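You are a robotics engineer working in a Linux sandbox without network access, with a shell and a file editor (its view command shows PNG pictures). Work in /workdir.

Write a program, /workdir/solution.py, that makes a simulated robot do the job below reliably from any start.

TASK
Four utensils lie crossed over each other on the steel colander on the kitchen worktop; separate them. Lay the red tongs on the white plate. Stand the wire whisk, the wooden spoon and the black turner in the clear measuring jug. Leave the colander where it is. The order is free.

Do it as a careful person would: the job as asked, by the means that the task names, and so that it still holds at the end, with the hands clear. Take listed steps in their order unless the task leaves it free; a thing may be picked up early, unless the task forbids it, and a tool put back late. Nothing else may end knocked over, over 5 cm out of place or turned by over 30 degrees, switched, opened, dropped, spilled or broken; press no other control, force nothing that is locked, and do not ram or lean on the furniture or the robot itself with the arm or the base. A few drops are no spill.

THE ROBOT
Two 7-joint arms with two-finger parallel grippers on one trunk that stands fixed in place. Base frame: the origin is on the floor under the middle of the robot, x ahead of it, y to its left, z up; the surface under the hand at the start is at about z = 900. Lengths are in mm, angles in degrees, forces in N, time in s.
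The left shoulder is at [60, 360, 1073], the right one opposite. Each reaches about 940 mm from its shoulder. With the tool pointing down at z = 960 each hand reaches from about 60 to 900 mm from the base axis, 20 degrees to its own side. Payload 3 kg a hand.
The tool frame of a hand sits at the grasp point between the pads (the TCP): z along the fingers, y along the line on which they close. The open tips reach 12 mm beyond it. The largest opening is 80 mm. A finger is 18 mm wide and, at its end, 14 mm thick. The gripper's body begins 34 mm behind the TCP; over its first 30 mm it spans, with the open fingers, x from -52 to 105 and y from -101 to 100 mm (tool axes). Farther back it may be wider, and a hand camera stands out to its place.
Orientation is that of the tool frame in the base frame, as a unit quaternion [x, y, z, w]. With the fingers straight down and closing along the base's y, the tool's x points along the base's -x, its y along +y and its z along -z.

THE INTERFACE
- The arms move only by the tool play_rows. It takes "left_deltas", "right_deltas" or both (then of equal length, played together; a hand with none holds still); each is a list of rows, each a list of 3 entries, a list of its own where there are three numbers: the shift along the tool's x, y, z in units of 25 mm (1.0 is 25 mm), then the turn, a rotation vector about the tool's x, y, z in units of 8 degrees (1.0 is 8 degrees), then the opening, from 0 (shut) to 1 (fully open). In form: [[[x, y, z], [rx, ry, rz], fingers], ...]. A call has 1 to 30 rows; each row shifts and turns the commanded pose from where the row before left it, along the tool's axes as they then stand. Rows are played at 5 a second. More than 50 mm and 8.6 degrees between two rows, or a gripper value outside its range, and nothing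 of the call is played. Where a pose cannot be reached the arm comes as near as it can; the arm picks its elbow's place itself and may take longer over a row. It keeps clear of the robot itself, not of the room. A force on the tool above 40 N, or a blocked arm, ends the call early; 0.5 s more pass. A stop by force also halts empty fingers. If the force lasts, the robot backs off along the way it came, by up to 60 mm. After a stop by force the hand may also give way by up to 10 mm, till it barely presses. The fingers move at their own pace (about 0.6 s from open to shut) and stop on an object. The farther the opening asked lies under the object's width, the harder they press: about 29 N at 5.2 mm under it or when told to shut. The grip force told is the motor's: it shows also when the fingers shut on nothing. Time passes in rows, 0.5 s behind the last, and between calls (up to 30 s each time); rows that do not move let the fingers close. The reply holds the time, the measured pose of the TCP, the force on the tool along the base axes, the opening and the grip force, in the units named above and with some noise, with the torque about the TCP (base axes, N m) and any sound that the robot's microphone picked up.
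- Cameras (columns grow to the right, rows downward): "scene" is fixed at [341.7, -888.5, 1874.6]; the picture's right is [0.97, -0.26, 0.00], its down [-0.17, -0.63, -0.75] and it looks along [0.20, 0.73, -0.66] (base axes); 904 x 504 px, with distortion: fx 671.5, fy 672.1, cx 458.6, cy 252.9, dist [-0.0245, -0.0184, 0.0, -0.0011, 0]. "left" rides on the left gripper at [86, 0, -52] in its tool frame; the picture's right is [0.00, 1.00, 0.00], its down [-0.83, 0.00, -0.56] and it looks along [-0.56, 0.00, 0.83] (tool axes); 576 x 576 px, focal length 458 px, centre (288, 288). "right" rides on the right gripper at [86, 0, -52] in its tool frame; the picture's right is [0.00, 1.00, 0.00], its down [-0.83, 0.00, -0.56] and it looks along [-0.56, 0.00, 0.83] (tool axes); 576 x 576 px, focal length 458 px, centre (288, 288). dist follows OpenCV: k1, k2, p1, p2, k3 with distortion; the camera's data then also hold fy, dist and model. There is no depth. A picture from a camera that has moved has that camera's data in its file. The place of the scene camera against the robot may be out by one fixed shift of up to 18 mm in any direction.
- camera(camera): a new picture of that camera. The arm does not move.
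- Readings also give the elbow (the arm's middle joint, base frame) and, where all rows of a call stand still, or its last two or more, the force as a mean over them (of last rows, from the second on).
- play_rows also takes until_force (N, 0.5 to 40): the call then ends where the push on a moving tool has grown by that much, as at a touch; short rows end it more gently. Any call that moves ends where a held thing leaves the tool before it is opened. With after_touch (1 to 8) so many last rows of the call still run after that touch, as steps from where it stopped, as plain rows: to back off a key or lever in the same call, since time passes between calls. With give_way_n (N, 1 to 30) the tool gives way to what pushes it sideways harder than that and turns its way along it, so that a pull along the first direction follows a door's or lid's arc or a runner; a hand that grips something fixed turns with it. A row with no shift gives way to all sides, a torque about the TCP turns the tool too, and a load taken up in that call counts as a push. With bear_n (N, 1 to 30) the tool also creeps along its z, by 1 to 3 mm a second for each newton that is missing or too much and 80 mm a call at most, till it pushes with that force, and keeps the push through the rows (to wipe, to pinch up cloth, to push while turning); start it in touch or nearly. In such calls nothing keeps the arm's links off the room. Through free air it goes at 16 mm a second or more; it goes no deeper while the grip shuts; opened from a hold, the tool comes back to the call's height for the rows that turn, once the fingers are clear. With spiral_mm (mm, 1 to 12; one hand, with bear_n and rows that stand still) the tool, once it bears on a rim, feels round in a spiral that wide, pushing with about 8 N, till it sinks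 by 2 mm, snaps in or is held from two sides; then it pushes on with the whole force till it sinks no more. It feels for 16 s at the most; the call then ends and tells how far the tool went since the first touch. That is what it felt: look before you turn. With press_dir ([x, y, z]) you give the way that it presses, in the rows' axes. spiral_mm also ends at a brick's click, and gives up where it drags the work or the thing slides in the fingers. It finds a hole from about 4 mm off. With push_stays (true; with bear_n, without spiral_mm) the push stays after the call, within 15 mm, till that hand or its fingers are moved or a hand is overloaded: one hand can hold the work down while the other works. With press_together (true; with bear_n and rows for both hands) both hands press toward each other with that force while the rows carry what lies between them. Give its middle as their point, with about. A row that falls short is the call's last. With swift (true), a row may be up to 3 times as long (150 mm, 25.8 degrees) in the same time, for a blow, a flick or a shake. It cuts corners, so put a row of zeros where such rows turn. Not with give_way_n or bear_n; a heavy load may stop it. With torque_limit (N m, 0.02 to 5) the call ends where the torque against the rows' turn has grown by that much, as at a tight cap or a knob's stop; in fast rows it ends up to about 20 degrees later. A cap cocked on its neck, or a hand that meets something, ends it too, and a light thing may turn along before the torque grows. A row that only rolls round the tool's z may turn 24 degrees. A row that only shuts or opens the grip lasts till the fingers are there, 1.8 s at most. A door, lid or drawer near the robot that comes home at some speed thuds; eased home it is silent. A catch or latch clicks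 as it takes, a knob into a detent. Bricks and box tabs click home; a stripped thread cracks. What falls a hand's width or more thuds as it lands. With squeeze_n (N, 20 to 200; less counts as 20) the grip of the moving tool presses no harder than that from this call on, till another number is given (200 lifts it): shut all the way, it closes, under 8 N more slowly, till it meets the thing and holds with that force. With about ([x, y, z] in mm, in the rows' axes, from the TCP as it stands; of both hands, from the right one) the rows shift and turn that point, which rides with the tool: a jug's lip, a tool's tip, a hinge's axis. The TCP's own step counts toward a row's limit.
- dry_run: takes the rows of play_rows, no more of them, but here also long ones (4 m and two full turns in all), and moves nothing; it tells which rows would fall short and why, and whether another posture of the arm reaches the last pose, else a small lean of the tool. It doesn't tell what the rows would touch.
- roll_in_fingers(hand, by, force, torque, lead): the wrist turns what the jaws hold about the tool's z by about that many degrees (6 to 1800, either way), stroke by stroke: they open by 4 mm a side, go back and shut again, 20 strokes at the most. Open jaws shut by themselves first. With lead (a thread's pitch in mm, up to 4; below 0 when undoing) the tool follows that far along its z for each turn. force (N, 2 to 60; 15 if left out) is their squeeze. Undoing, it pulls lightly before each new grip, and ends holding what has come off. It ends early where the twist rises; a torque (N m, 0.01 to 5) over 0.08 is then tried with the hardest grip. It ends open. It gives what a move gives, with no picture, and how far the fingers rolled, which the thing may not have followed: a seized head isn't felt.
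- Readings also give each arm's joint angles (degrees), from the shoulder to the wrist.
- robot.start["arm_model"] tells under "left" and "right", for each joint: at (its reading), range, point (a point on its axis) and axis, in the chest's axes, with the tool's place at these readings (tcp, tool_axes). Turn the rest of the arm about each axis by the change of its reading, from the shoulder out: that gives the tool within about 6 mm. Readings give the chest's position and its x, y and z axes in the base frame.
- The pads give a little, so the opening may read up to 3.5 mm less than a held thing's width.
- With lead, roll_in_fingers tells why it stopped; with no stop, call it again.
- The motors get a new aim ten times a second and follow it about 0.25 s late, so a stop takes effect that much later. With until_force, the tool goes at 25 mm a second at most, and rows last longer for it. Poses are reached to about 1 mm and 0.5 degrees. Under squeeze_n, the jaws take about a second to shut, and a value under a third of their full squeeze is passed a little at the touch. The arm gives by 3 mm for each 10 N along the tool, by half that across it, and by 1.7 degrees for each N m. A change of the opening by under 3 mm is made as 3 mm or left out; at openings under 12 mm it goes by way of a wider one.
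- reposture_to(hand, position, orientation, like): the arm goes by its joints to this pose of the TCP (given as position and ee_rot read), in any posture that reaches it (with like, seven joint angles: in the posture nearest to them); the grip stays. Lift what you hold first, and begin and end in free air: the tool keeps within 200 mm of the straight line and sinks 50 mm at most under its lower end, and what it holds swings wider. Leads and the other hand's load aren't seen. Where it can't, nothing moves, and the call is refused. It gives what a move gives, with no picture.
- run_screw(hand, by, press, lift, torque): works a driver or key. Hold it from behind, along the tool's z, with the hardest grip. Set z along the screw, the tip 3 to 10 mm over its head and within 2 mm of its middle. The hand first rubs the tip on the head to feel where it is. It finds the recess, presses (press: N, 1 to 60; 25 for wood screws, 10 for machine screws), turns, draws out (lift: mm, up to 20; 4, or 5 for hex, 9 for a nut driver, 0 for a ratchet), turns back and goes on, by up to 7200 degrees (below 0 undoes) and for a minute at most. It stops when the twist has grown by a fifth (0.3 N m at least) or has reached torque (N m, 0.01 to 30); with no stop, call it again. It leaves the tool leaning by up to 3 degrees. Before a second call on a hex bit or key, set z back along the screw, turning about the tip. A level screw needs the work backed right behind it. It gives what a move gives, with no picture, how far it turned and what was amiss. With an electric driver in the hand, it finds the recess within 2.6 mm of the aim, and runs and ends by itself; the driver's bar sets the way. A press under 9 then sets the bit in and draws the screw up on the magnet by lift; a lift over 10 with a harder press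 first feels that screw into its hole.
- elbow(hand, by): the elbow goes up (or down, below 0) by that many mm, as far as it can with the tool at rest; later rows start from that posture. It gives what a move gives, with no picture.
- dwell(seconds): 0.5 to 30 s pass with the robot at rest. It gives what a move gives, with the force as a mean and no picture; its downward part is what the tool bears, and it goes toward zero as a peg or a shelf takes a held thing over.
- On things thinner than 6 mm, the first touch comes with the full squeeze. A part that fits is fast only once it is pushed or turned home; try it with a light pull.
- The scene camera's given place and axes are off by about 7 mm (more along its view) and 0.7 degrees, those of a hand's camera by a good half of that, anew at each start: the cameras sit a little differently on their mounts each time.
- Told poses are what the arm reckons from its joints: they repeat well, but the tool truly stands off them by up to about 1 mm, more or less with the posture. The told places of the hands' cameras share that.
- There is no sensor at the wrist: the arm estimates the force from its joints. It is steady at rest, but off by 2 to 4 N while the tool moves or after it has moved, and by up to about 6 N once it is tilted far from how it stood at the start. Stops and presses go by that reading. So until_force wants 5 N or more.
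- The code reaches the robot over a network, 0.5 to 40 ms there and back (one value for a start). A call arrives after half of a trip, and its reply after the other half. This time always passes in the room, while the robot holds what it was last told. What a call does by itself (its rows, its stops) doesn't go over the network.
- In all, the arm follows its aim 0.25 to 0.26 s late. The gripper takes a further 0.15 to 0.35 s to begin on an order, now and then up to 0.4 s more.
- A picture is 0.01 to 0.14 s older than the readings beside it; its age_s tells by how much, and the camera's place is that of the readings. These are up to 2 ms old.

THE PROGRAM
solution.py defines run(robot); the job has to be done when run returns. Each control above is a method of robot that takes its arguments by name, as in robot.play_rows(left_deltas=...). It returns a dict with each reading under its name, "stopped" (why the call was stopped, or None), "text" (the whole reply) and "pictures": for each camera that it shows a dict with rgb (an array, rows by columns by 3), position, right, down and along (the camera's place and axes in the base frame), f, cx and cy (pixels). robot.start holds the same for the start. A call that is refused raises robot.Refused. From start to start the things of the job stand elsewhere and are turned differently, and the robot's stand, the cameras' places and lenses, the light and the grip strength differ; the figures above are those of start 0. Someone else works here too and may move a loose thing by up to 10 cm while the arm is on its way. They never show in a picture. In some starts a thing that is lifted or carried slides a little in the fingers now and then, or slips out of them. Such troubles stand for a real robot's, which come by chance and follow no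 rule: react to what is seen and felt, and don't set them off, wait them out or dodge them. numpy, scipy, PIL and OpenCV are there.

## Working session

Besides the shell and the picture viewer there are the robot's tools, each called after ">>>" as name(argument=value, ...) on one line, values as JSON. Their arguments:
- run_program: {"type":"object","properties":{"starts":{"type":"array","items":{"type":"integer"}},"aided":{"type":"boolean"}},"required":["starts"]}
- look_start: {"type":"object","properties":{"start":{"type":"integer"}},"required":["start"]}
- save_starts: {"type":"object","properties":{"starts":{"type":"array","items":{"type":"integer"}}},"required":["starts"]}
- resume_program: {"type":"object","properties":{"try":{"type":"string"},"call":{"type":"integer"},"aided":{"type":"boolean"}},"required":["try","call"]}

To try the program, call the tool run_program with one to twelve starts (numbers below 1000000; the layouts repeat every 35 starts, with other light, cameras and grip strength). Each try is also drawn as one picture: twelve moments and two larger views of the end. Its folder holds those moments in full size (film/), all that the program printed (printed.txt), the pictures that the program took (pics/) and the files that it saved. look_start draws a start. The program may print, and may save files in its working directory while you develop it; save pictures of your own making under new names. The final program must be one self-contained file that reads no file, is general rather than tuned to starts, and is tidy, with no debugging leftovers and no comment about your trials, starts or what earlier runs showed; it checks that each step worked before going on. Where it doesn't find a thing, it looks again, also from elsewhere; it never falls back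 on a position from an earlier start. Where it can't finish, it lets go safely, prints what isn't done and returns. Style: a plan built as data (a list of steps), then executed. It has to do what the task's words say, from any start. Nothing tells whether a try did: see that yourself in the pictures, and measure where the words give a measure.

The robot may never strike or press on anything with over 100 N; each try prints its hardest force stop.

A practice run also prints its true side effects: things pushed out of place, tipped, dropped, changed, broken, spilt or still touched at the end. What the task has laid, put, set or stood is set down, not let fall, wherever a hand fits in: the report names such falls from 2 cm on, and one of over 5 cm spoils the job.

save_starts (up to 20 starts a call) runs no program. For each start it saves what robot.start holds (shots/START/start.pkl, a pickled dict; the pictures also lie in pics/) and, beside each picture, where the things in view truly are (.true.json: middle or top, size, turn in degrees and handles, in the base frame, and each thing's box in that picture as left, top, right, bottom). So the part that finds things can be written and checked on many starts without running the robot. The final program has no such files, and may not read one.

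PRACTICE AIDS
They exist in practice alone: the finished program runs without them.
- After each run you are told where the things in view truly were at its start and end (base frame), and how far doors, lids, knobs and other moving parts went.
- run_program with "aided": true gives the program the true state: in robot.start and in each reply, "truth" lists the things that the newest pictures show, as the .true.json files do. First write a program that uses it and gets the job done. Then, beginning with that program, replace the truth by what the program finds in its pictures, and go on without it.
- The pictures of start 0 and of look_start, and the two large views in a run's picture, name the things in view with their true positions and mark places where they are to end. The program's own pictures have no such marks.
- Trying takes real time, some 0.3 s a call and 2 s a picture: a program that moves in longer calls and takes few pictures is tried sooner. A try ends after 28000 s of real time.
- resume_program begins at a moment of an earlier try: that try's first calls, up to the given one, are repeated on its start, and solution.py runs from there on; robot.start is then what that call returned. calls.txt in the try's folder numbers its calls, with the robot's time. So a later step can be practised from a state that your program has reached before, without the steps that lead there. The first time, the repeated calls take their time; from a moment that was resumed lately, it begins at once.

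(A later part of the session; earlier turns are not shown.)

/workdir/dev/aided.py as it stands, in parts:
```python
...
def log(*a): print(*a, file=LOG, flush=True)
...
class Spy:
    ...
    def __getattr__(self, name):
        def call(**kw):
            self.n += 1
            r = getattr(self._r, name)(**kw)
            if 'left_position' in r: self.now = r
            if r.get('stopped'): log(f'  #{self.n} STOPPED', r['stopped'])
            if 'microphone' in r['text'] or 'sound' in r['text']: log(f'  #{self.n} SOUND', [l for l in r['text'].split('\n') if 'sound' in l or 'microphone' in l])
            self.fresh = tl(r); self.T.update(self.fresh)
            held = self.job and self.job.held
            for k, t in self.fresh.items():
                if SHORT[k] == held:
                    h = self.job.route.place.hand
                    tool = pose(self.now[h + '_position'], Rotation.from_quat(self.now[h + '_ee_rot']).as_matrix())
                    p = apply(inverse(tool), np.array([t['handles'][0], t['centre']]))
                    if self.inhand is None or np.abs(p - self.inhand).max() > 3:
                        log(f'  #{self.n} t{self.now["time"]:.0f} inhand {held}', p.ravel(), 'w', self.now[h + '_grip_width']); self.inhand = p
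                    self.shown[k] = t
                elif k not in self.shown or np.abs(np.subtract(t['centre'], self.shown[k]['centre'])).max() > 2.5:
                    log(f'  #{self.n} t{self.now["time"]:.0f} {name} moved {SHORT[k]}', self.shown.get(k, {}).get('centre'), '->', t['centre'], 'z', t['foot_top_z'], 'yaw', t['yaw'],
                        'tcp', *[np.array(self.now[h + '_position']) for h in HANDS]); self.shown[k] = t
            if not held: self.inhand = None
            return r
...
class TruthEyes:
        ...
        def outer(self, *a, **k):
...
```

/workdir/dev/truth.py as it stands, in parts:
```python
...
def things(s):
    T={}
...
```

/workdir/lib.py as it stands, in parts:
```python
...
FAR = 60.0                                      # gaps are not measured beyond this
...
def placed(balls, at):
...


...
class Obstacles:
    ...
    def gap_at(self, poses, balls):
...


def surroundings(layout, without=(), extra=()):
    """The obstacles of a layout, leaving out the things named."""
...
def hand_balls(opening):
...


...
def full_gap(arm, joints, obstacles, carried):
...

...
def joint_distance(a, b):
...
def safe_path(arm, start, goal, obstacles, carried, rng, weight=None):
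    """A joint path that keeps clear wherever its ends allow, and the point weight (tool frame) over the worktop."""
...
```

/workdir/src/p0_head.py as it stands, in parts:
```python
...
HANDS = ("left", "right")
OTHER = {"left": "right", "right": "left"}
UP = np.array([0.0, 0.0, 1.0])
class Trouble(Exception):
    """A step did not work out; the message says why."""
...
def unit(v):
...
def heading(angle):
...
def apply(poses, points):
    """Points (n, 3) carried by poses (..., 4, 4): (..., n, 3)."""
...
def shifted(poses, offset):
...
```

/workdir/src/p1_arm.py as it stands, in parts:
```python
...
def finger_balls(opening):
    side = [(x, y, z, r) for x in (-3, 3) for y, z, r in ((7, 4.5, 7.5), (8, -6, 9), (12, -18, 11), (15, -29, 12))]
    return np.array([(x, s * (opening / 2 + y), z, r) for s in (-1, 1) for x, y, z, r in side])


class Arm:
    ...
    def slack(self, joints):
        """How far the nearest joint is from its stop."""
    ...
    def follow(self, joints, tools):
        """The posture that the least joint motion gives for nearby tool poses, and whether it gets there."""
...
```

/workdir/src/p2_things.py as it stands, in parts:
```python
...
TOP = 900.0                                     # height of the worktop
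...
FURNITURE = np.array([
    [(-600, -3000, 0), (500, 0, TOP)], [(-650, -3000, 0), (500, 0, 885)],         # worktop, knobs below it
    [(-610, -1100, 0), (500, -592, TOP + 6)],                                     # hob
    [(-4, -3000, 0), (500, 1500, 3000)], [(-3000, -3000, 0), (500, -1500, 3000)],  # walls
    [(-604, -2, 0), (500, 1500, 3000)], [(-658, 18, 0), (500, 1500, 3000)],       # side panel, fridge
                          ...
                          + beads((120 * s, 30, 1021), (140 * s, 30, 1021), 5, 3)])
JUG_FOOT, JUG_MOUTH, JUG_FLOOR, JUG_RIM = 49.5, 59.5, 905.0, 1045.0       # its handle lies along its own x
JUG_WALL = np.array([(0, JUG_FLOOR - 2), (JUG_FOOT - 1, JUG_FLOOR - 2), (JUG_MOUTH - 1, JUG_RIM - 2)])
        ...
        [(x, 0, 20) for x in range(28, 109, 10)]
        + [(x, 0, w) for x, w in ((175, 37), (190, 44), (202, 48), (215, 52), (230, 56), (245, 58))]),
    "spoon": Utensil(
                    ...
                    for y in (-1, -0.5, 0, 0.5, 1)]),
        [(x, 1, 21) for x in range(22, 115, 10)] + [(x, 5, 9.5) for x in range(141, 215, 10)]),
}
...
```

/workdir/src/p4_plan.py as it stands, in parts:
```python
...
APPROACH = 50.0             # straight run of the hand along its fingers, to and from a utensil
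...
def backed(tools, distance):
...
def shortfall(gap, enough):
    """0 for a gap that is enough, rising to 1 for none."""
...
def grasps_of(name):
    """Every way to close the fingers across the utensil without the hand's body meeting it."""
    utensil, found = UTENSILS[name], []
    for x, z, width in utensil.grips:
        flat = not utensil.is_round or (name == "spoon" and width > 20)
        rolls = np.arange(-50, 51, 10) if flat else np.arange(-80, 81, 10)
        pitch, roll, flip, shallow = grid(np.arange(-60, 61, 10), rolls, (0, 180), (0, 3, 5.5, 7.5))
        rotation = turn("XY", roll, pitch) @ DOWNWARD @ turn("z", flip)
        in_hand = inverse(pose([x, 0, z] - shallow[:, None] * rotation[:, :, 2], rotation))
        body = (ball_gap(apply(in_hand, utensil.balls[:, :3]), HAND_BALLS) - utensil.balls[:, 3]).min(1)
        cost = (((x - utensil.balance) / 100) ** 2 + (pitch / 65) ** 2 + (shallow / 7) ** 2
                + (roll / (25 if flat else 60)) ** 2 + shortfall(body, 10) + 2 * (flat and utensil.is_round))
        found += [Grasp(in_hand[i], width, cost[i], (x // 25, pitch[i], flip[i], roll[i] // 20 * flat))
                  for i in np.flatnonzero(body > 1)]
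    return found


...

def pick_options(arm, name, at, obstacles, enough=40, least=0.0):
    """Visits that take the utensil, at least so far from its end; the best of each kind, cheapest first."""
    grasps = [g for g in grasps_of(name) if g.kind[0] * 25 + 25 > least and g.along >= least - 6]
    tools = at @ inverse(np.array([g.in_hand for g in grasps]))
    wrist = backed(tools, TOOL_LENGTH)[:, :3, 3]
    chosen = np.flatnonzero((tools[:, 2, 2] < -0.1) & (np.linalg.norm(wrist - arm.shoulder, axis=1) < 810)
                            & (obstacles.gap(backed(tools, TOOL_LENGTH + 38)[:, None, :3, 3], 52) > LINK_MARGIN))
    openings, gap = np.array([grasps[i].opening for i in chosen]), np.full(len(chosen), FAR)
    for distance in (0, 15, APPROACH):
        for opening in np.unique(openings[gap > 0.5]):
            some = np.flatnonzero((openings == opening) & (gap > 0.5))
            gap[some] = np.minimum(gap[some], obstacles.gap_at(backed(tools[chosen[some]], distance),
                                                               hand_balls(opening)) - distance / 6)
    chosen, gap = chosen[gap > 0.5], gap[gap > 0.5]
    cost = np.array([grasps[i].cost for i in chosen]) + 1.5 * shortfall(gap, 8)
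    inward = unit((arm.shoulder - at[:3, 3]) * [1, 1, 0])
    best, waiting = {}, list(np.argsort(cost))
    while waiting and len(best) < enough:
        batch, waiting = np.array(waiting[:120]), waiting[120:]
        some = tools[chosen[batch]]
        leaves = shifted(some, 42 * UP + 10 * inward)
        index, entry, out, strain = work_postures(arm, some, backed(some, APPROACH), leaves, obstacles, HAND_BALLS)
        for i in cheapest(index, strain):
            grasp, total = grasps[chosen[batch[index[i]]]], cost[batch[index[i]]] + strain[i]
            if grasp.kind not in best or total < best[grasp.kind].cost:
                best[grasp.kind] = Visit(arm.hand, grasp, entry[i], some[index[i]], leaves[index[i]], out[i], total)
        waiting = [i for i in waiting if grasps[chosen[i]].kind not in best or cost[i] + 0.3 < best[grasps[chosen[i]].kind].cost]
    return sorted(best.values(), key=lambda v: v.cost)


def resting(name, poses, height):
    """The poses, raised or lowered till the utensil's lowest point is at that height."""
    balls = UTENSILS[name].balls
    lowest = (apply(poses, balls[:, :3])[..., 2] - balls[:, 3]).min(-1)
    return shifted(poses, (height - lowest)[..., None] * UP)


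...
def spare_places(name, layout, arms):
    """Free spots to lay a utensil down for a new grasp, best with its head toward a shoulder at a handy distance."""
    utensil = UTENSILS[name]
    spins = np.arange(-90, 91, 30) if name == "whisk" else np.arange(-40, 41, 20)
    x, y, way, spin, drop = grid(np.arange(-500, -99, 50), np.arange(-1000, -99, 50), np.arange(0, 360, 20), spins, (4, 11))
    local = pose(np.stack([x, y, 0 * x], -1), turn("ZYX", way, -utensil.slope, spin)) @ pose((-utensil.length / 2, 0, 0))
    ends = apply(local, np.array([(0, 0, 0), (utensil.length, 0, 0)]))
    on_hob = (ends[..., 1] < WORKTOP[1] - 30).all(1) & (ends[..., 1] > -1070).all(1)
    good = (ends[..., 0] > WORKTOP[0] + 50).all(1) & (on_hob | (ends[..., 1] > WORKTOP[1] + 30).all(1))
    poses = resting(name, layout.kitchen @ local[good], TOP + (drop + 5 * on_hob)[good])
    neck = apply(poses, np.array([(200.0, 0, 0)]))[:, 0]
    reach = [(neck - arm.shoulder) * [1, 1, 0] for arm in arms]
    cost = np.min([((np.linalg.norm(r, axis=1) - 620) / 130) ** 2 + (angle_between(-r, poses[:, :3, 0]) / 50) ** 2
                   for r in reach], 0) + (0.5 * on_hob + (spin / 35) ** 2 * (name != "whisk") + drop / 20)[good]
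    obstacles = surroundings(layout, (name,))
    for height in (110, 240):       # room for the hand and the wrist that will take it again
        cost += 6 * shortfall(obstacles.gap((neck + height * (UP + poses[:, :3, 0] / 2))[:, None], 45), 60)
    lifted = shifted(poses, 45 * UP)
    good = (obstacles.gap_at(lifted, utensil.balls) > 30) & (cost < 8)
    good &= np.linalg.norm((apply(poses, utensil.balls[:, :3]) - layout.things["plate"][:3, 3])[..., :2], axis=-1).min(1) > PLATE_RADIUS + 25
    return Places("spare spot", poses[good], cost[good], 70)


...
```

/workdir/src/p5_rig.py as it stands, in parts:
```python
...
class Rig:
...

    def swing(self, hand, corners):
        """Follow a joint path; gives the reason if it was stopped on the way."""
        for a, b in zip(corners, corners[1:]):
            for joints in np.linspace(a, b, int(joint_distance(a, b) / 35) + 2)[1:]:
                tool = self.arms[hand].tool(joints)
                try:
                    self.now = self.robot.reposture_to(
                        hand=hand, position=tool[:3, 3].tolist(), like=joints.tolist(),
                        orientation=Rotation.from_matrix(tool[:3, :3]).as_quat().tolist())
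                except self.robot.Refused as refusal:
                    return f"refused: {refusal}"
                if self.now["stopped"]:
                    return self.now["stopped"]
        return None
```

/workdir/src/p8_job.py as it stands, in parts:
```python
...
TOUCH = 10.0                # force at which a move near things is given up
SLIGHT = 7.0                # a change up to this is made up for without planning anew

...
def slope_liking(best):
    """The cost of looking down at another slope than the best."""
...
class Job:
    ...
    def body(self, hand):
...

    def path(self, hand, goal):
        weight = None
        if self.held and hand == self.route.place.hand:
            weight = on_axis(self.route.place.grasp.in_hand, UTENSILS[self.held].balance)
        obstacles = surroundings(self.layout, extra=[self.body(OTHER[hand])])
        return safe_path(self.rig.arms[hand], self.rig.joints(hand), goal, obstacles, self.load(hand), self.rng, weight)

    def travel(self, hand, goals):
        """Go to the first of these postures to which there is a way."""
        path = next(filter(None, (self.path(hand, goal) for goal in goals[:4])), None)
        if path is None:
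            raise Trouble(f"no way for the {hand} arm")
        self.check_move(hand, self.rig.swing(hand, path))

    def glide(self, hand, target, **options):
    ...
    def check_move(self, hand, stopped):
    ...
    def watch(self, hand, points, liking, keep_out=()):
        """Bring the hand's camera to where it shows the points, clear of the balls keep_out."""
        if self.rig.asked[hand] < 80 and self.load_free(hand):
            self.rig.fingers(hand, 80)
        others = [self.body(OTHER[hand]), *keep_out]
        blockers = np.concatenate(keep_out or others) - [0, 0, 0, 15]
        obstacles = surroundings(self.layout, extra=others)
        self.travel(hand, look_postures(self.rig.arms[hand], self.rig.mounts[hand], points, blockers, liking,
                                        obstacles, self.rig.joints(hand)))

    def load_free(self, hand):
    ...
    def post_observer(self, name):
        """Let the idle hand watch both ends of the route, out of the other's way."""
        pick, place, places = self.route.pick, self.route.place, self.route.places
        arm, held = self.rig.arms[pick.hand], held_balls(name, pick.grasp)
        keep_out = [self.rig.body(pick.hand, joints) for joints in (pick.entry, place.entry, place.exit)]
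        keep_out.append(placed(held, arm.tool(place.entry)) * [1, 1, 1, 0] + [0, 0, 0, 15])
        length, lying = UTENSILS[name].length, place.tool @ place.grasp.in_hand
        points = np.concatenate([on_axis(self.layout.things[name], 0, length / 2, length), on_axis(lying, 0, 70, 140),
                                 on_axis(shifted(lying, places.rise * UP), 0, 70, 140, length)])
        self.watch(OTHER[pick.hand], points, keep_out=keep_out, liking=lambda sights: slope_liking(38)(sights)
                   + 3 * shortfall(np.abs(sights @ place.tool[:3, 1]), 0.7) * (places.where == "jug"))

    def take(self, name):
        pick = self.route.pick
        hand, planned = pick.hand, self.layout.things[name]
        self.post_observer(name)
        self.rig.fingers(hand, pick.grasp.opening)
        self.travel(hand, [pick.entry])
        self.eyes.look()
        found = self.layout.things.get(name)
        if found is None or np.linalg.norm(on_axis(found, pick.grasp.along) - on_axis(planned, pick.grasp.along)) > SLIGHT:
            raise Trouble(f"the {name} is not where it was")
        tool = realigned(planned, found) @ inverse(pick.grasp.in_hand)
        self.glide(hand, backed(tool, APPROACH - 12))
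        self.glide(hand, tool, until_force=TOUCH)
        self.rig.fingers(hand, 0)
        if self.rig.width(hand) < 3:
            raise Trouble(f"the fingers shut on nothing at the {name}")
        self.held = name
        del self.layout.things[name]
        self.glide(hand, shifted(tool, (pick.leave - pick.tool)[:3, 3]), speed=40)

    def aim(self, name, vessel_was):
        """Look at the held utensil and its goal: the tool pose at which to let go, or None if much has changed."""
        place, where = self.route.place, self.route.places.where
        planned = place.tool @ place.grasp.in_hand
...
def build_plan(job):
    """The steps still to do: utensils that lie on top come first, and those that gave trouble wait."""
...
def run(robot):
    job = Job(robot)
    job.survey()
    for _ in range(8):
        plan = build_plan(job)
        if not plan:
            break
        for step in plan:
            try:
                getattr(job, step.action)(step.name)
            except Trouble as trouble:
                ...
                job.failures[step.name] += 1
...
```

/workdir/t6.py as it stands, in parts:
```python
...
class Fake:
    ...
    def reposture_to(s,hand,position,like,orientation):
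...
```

View /workdir/v/a.png

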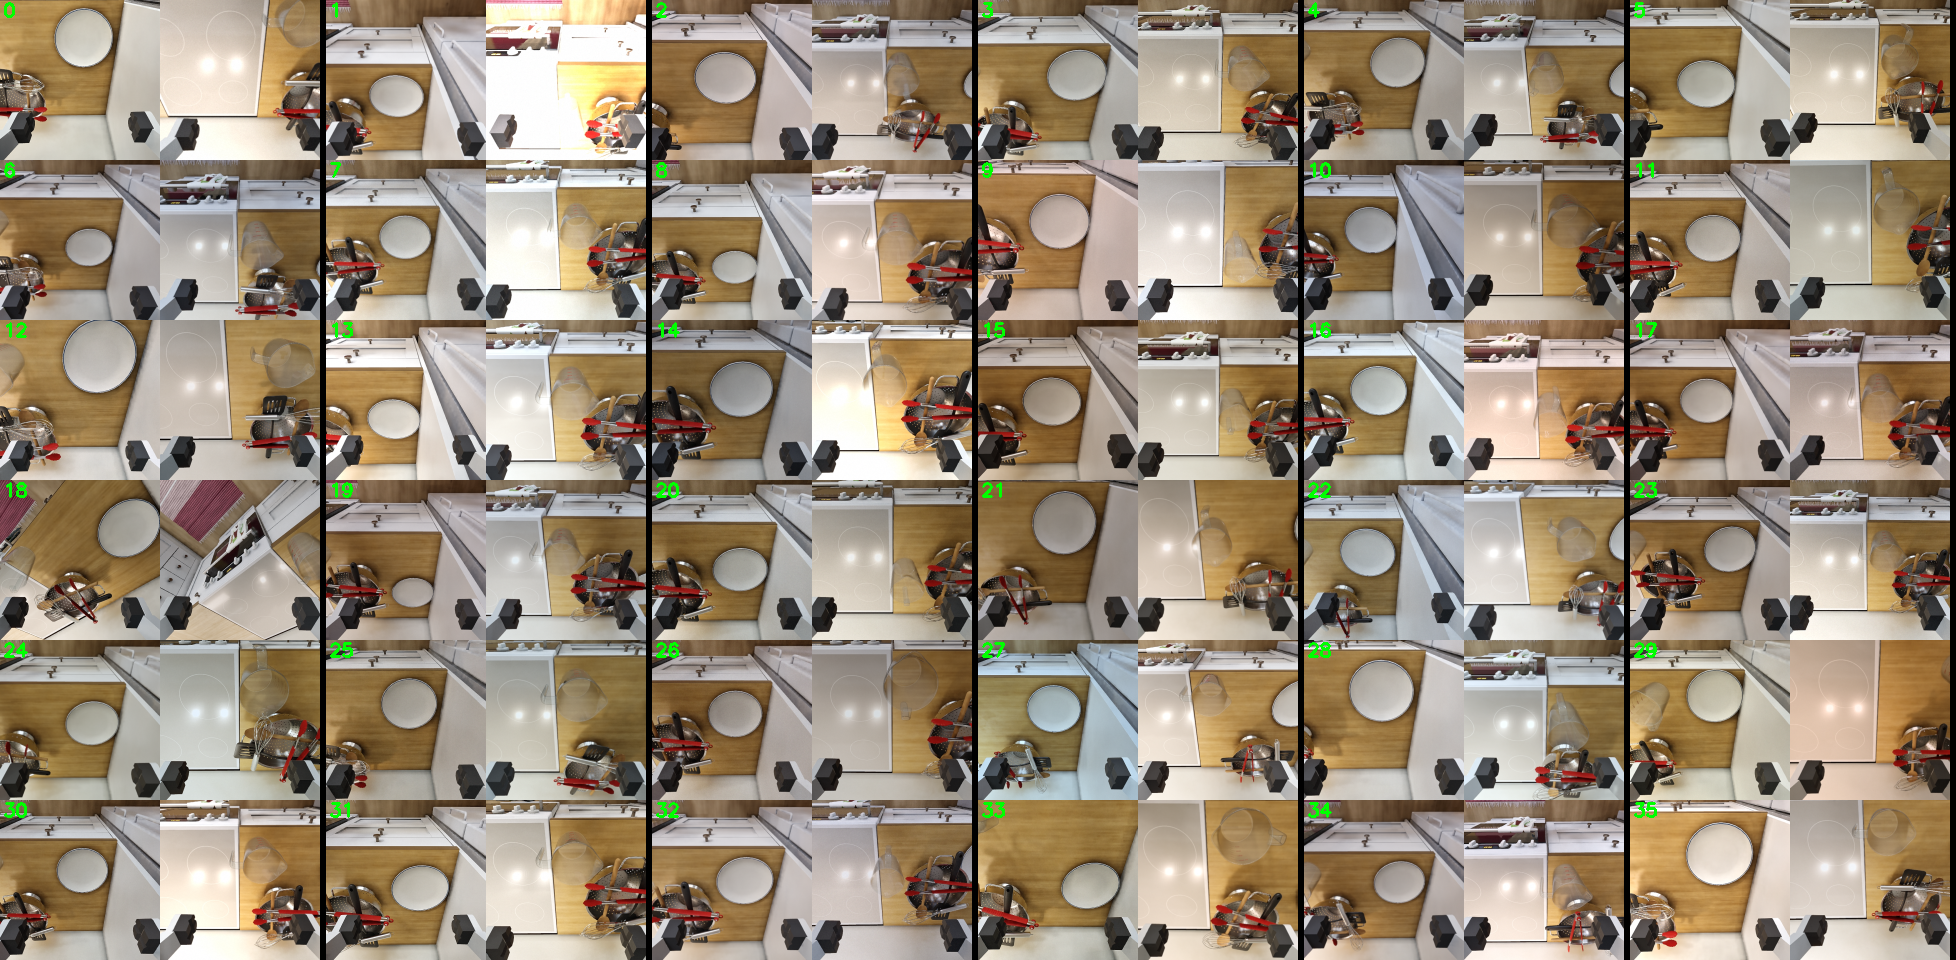

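```bash
cd /workdir; python3 - <<'E'
def sub(p,*pairs):
    s=open(p).read()
    for a,b in pairs:
        assert a in s,(p,a)
        s=s.replace(a,b)
    open(p,'w').write(s)
open('dev/sub.py','w').write('''def sub(p,*pairs):
    s=open(p).read()
    for a,b in pairs:
        assert a in s,(p,a)
        s=s.replace(a,b)
    open(p,'w').write(s)
''')
sub('src/p1_arm.py',("""    side = [(x, y, z, r) for x in (-3, 3) for y, z, r in ((7, 4.5, 7.5), (8, -6, 9), (12, -18, 11), (15, -29, 12))]
""","""    side = [(x, y, 9, 3) for x in (-6.5, 6.5) for y in (2.5, 11.5)]
    side += [(x, y, z, r) for x in (-3, 3) for y, z, r in ((7, 4, 8), (8, -6, 9), (12, -18, 11), (15, -29, 12))]
"""))
sub('src/p2_things.py',("    [(-610, -1100, 0), (500, -592, TOP + 6)],                                     # hob\n",""),
 ("[(-600, -3000, 0), (500, 0, TOP)], [(-650, -3000, 0), (500, 0, 885)],         # worktop, knobs below it","[(-610, -3000, 0), (500, 0, TOP)], [(-650, -3000, 0), (500, 0, 885)],         # worktop and hob, knobs below"),
 ("range(141, 215, 10)","range(141, 202, 10)"),("(230, 56), (245, 58))","(230, 56), (240, 58), (250, 58))"))
sub('src/p4_plan.py',
 ("(0, 180), (0, 3, 5.5, 7.5))","(0, 180), (0, 3, 5, 6.5) if width < 35 else (0, 2.5))"),
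 ("(shallow / 7) ** 2","(shallow / 5) ** 2"),
 ("""    openings, gap = np.array([grasps[i].opening for i in chosen]), np.full(len(chosen), FAR)
    for distance in (0, 15, APPROACH):
        for opening in np.unique(openings[gap > 0.5]):
            some = np.flatnonzero((openings == opening) & (gap > 0.5))
            gap[some] = np.minimum(gap[some], obstacles.gap_at(backed(tools[chosen[some]], distance),
                                                               hand_balls(opening)) - distance / 6)
    chosen, gap = chosen[gap > 0.5], gap[gap > 0.5]
    cost = np.array([grasps[i].cost for i in chosen]) + 1.5 * shortfall(gap, 8)
""","""    gap = grasping_gap(tools[chosen], [grasps[i] for i in chosen], name == "tongs", obstacles)
    chosen, gap = chosen[gap > 2], gap[gap > 2]
    cost = np.array([grasps[i].cost for i in chosen]) + 5 * shortfall(gap, 10)
"""),
 ("def pick_options(",'''def grasping_gap(tools, grasps, squeezes, obstacles):
    """The hand's least gap as it comes in and shuts.  The fingertips may all but touch the worktop."""
    obstacles = replace(obstacles, kitchen=shifted(obstacles.kitchen, -5 * UP))
    gap = np.where(apply(tools, finger_balls(40)[:, :3])[..., 2].min(1) < TOP + 3, 0.0, FAR)
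    sizes = np.array([(grasp.opening, 10 if squeezes else grasp.width - 4) for grasp in grasps]).reshape(-1, 2)
    for opening, shut in np.unique(sizes, axis=0):
        fingers = np.concatenate([finger_balls(width) for width in np.arange(shut, opening, 16)])
        stages = [(hand_balls(opening), distance) for distance in (0, 12, 25, APPROACH)] + [(fingers, 0)]
        for balls, distance in stages:
            some = np.flatnonzero((sizes == (opening, shut)).all(1) & (gap > 0))
            gap[some] = np.minimum(gap[some], obstacles.gap_at(backed(tools[some], distance), balls) - distance / 10)
    return gap


def pick_options('''),
 ("TOP + (drop + 5 * on_hob)[good])","TOP + drop[good])"),
 ("""def resting(name""",'''def headroom(arm, joints, obstacles, carried):
    """The tool pose to which the hand can rise in a straight line, drawing in toward the shoulder if it must."""
    tool = arm.tool(joints)
    inward = unit((arm.shoulder - tool[:3, 3]) * [1, 1, 0])
    ways, joints = UP + np.outer((0, 0.3, 0.6, 1.0), inward), np.tile(joints, (4, 1))
    going = np.ones(4, bool)
    least = min(full_gap(arm, joints[:1], obstacles, carried)[0] - 2, 12)
    best = tool
    for height in range(10, 81, 10):
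        targets = shifted(np.tile(tool, (4, 1, 1)), height * ways)
        joints, there = arm.follow(joints, targets)
        going &= there & (joints[:, 3] > 32) & (arm.slack(joints) > 4) & (full_gap(arm, joints, obstacles, carried) > least)
        if going.any():
            best = targets[going.argmax()]
    return best


def resting(name'''))
sub('src/p5_rig.py',("+ [0, 0, 0, 15]","+ [0, 0, 0, 25]"))
sub('src/p8_job.py',
 ("""        path = next(filter(None, (self.path(hand, goal) for goal in goals[:4])), None)
        if path is None:
            raise Trouble(f"no way for the {hand} arm")
        self.check_move(hand, self.rig.swing(hand, path))
""","""        for berth in (0, 30, 60):
            path = next(filter(None, (self.path(hand, goal, berth) for goal in goals[:4])), None)
            if path is None:
                break
            try:
                return self.check_move(hand, self.rig.swing(hand, path, 35 - berth / 3))
            except self.rig.robot.Refused:
                continue
        raise Trouble(f"no way for the {hand} arm")
"""),
 ("""    def path(self, hand, goal):
        weight = None
""","""    def path(self, hand, goal, berth):
        load, weight = self.load(hand), None
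"""),
 ("""UTENSILS[self.held].balance)
        obstacles = surroundings(self.layout, extra=[self.body(OTHER[hand])])
        return safe_path(self.rig.arms[hand], self.rig.joints(hand), goal, obstacles, self.load(hand), self.rng, weight)
""","""UTENSILS[self.held].balance)
            load[:, 3] += SWAY * np.maximum(np.linalg.norm(load[:, :3], axis=1) - 110, 0)
        obstacles = surroundings(self.layout, extra=[self.body(OTHER[hand]) + [0, 0, 0, berth]])
        return safe_path(self.rig.arms[hand], self.rig.joints(hand), goal, obstacles, load, self.rng, weight)
"""),
 ("SLIGHT = 7.0 ","SWAY = 0.2                  # by how much the far end of a held utensil may swing, for each mm of its length\nSLIGHT = 7.0 "),
 ("""        others = [self.body(OTHER[hand]), *keep_out]
        blockers = np.concatenate(keep_out or others) - [0, 0, 0, 15]
        obstacles = surroundings(self.layout, extra=others)
""","""        others = [self.body(OTHER[hand]), *keep_out]
        blockers = np.concatenate(keep_out or others) - [0, 0, 0, 25]
        if "colander" in self.layout.things:
            blockers = np.concatenate([blockers, placed(COLANDER_BULK, self.layout.things["colander"])])
        obstacles = surroundings(self.layout, extra=[balls + [0, 0, 0, 25] for balls in others])
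"""),
 ("* [1, 1, 1, 0] + [0, 0, 0, 15])","* [1, 1, 1, 0] + [0, 0, 0, 25])"),
 ("slope_liking(38)(sights)","slope_liking(48)(sights)"),
 ("""speed=40)

    def aim""","""speed=40)
        self.glide(hand, headroom(self.rig.arms[hand], self.rig.joints(hand),
                                  surroundings(self.layout, extra=[self.body(OTHER[hand])]), self.load(hand)))

    def aim"""),
 ("for _ in range(8):\n        plan = build_plan(job)\n        if not plan:","for _ in range(8):\n        plan = build_plan(job)\n        if not plan or min(job.failures[step.name] for step in plan) >= 3:"))
sub('src/p2_things.py',("JUG_FOOT, JUG_MOUTH","COLANDER_BULK = np.array([(*60 * heading(way)[:2], 975, 44) for way in np.arange(0.0, 360, 45)])\nJUG_FOOT, JUG_MOUTH"))
s=open('src/p5_rig.py').read();s=s[:s.index("    def swing(")]+'''    def swing(self, hand, corners, stride):
        """Follow a joint path; gives the reason if it was stopped on the way."""
        for a, b in zip(corners, corners[1:]):
            for joints in np.linspace(a, b, int(joint_distance(a, b) / stride) + 2)[1:]:
                tool = self.arms[hand].tool(joints)
                self.now = self.robot.reposture_to(
                    hand=hand, position=tool[:3, 3].tolist(), like=joints.tolist(),
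                    orientation=Rotation.from_matrix(tool[:3, :3]).as_quat().tolist())
                if self.now["stopped"]:
                    return self.now["stopped"]
        return None
''';open('src/p5_rig.py','w').write(s)
sub('dev/aided.py',("            r = getattr(self._r, name)(**kw)\n","""            try: r = getattr(self._r, name)(**kw)
            except self.Refused as e:
                log(f'  #{self.n} REFUSED', e, kw.get('hand'), np.array(kw.get('like', [])), *[np.array(self.now[h + '_joint angles']) for h in HANDS]); raise
"""))
E
python3 build.py dev/aided.py; export OMP_NUM_THREADS=1 OPENBLAS_NUM_THREADS=1; (python3 t3.py 0 1 2 3 4 6 8 9 12 14 15 > o1.txt 2>&1 &); python3 t3.py 11 16 20 22 25 26 27 28 32 33 34 > o2.txt 2>&1; sleep 15; cat o1.txt o2.txt | sort -n
```

```text
0 to r165p30r-10:1.1+1.3|wh l202p0r-20:1.1+1.8 w-33l28 [8] sp l181p-20r20:0.2+3.4 w29l21|tu l181p-30r10:0.5+3.4 w149l20 23s
1 to r165p-10r0:0.2+0.6|wh r250p0r30:3.7+2.1 w-90l28 [13] sp r201p10r10:1.7+5.0 w-16l21|tu r151p10r0:0.0+2.6 SPARE|tu r201p-10r0:0.3+3.4 w117l29 26s
2 to r185p-30r0:0.7+0.5|wh r251p-20r0:2.1+1.9 w-45l28 [11] sp r181p0r20:0.1+4.1 w-104l21|tu r181p-10r40:3.2+3.6 w150l19 12s
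3 to r165p-30r0:0.5+1.4|wh r251p-30r50:3.1+2.1 w-30l28 [13] sp r181p10r20:1.5+5.1 w-90l19|tu r151p20r10:0.3+2.6 SPARE|tu r181p-20r0:0.2+3.6 w151l20 19s
4 to NONE|wh l240p0r-20:1.8+2.0 w-63l28|to r74p20r-30:3.1+2.8 [9] sp l191p-30r10:0.4+3.3 w76l21|tu r191p-20r-10:0.6+4.4 w152l18 20s
6 to r174p20r-30:5.1+1.7 SPARE|to r115p10r0:0.0+3.0|wh r240p0r-20:1.8+2.0 w-48l28 [9] sp r201p-20r0:0.2+4.0 w-119l21|tu r201p-30r0:0.5+3.9 w136l19 22s
8 to l75p20r0:0.5+1.7|wh r251p-30r50:3.0+2.0 w-45l28 [12] sp r181p10r10:0.1+6.2 w-165l19|tu r201p10r20:1.6+4.5 w1l20 21s
9 to l95p0r0:0.3+1.2|wh r230p0r20:1.6+2.3 w-101l26 [14] sp r201p10r0:1.4+5.2 w89l21|tu r201p10r10:1.1+6.0 w-151l20 25s
11 to l165p-10r0:0.2+0.9|wh r250p0r40:2.3+2.2 w-60l28 [12] sp r201p10r20:0.5+5.3 w-0l19|tu r181p10r0:0.1+5.9 w-163l18 33s
12 to r75p30r-20:1.6+2.3|wh l250p-10r-20:2.1+2.0 w-60l28 [7] sp l201p-30r0:0.5+3.0 w92l28|tu l201p-30r0:0.5+3.2 w-121l20 22s
14 to r155p10r0:0.1+0.4|wh r249p20r20:2.8+1.9 w-72l28 [11] sp r181p-10r20:0.9+3.4 w-1l21|tu r201p10r10:0.7+6.3 w-179l19 30s
15 to r165p-10r0:0.2+0.6|wh r251p-30r40:5.3+1.9 w-45l28 [12] sp r201p10r20:0.7+4.9 w-104l21|tu r181p10r10:0.6+6.1 w151l19 20s
16 to r165p-10r0:0.2+0.6|wh r251p-30r40:3.8+1.9 w-45l28 [12] sp r201p10r20:0.7+4.8 w-104l21|tu r151p10r0:0.0+2.6 SPARE|tu r201p0r0:0.3+3.7 w136l20 27s
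20 to r165p-10r0:0.2+0.7|wh r250p10r30:2.6+2.3 w-102l28 [12] sp r201p0r10:2.4+3.9 w58l28|tu r181p10r0:0.1+5.5 w-166l19 23s
22 to l185p-30r0:0.6+0.8|wh r251p-30r0:2.2+2.1 w-87l28 [21] sp r181p0r20:0.5+6.9 w119l21|tu r202p-10r40:8.3+5.5 w-137l17 14s
25 to r75p30r-20:1.6+2.0|wh l250p-10r-30:2.2+1.7 w-30l28 [9] sp r201p-20r-10:0.6+3.7 w-89l21|tu r201p-40r0:0.6+3.6 w123l29 16s
26 to r155p10r0:0.1+0.4|wh r249p20r20:2.8+2.0 w-60l28 [10] sp r182p-10r30:1.6+3.0 w-1l21|tu r181p10r0:0.1+5.0 w-178l18 28s
27 to r75p30r0:0.8+0.9|wh r28p20r-30:1.5+1.8 SPARE|wh l202p0r10:0.6+1.8 w45l28 [12] sp NONE|tu l201p-40r-20:1.3+2.8 w-81l21|sp l182p-10r-40:4.4+3.2 w-134l21 27s
28 to r165p-30r10:0.5+1.1|wh r230p10r30:1.9+2.0 w-93l28 [15] sp r171p20r20:0.2+2.3 SPARE|sp r202p-10r0:0.7+3.7 w61l21|tu r181p10r40:3.3+5.1 w108l16 21s
32 to r165p-10r0:0.2+0.6|wh r250p0r30:3.0+2.1 w-93l28 [12] sp r201p0r20:1.4+3.7 w-15l19|tu l181p10r0:0.2+6.8 w-166l20 25s
33 to l155p30r0:0.7+1.0|wh r230p10r30:1.9+2.1 w-60l28 [9] sp r181p-10r20:0.9+3.1 w-1l21|tu l181p10r-20:1.3+3.5 w166l20 21s
34 to r95p10r0:0.2+0.5|wh r28p20r-30:1.4+4.2 SPARE|wh r190p0r0:0.4+2.4 w-72l28 [10] sp NONE|tu r201p0r-20:0.9+4.4 w-16l16|sp r181p0r-40:1.1+3.6 w121l21 26s
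```

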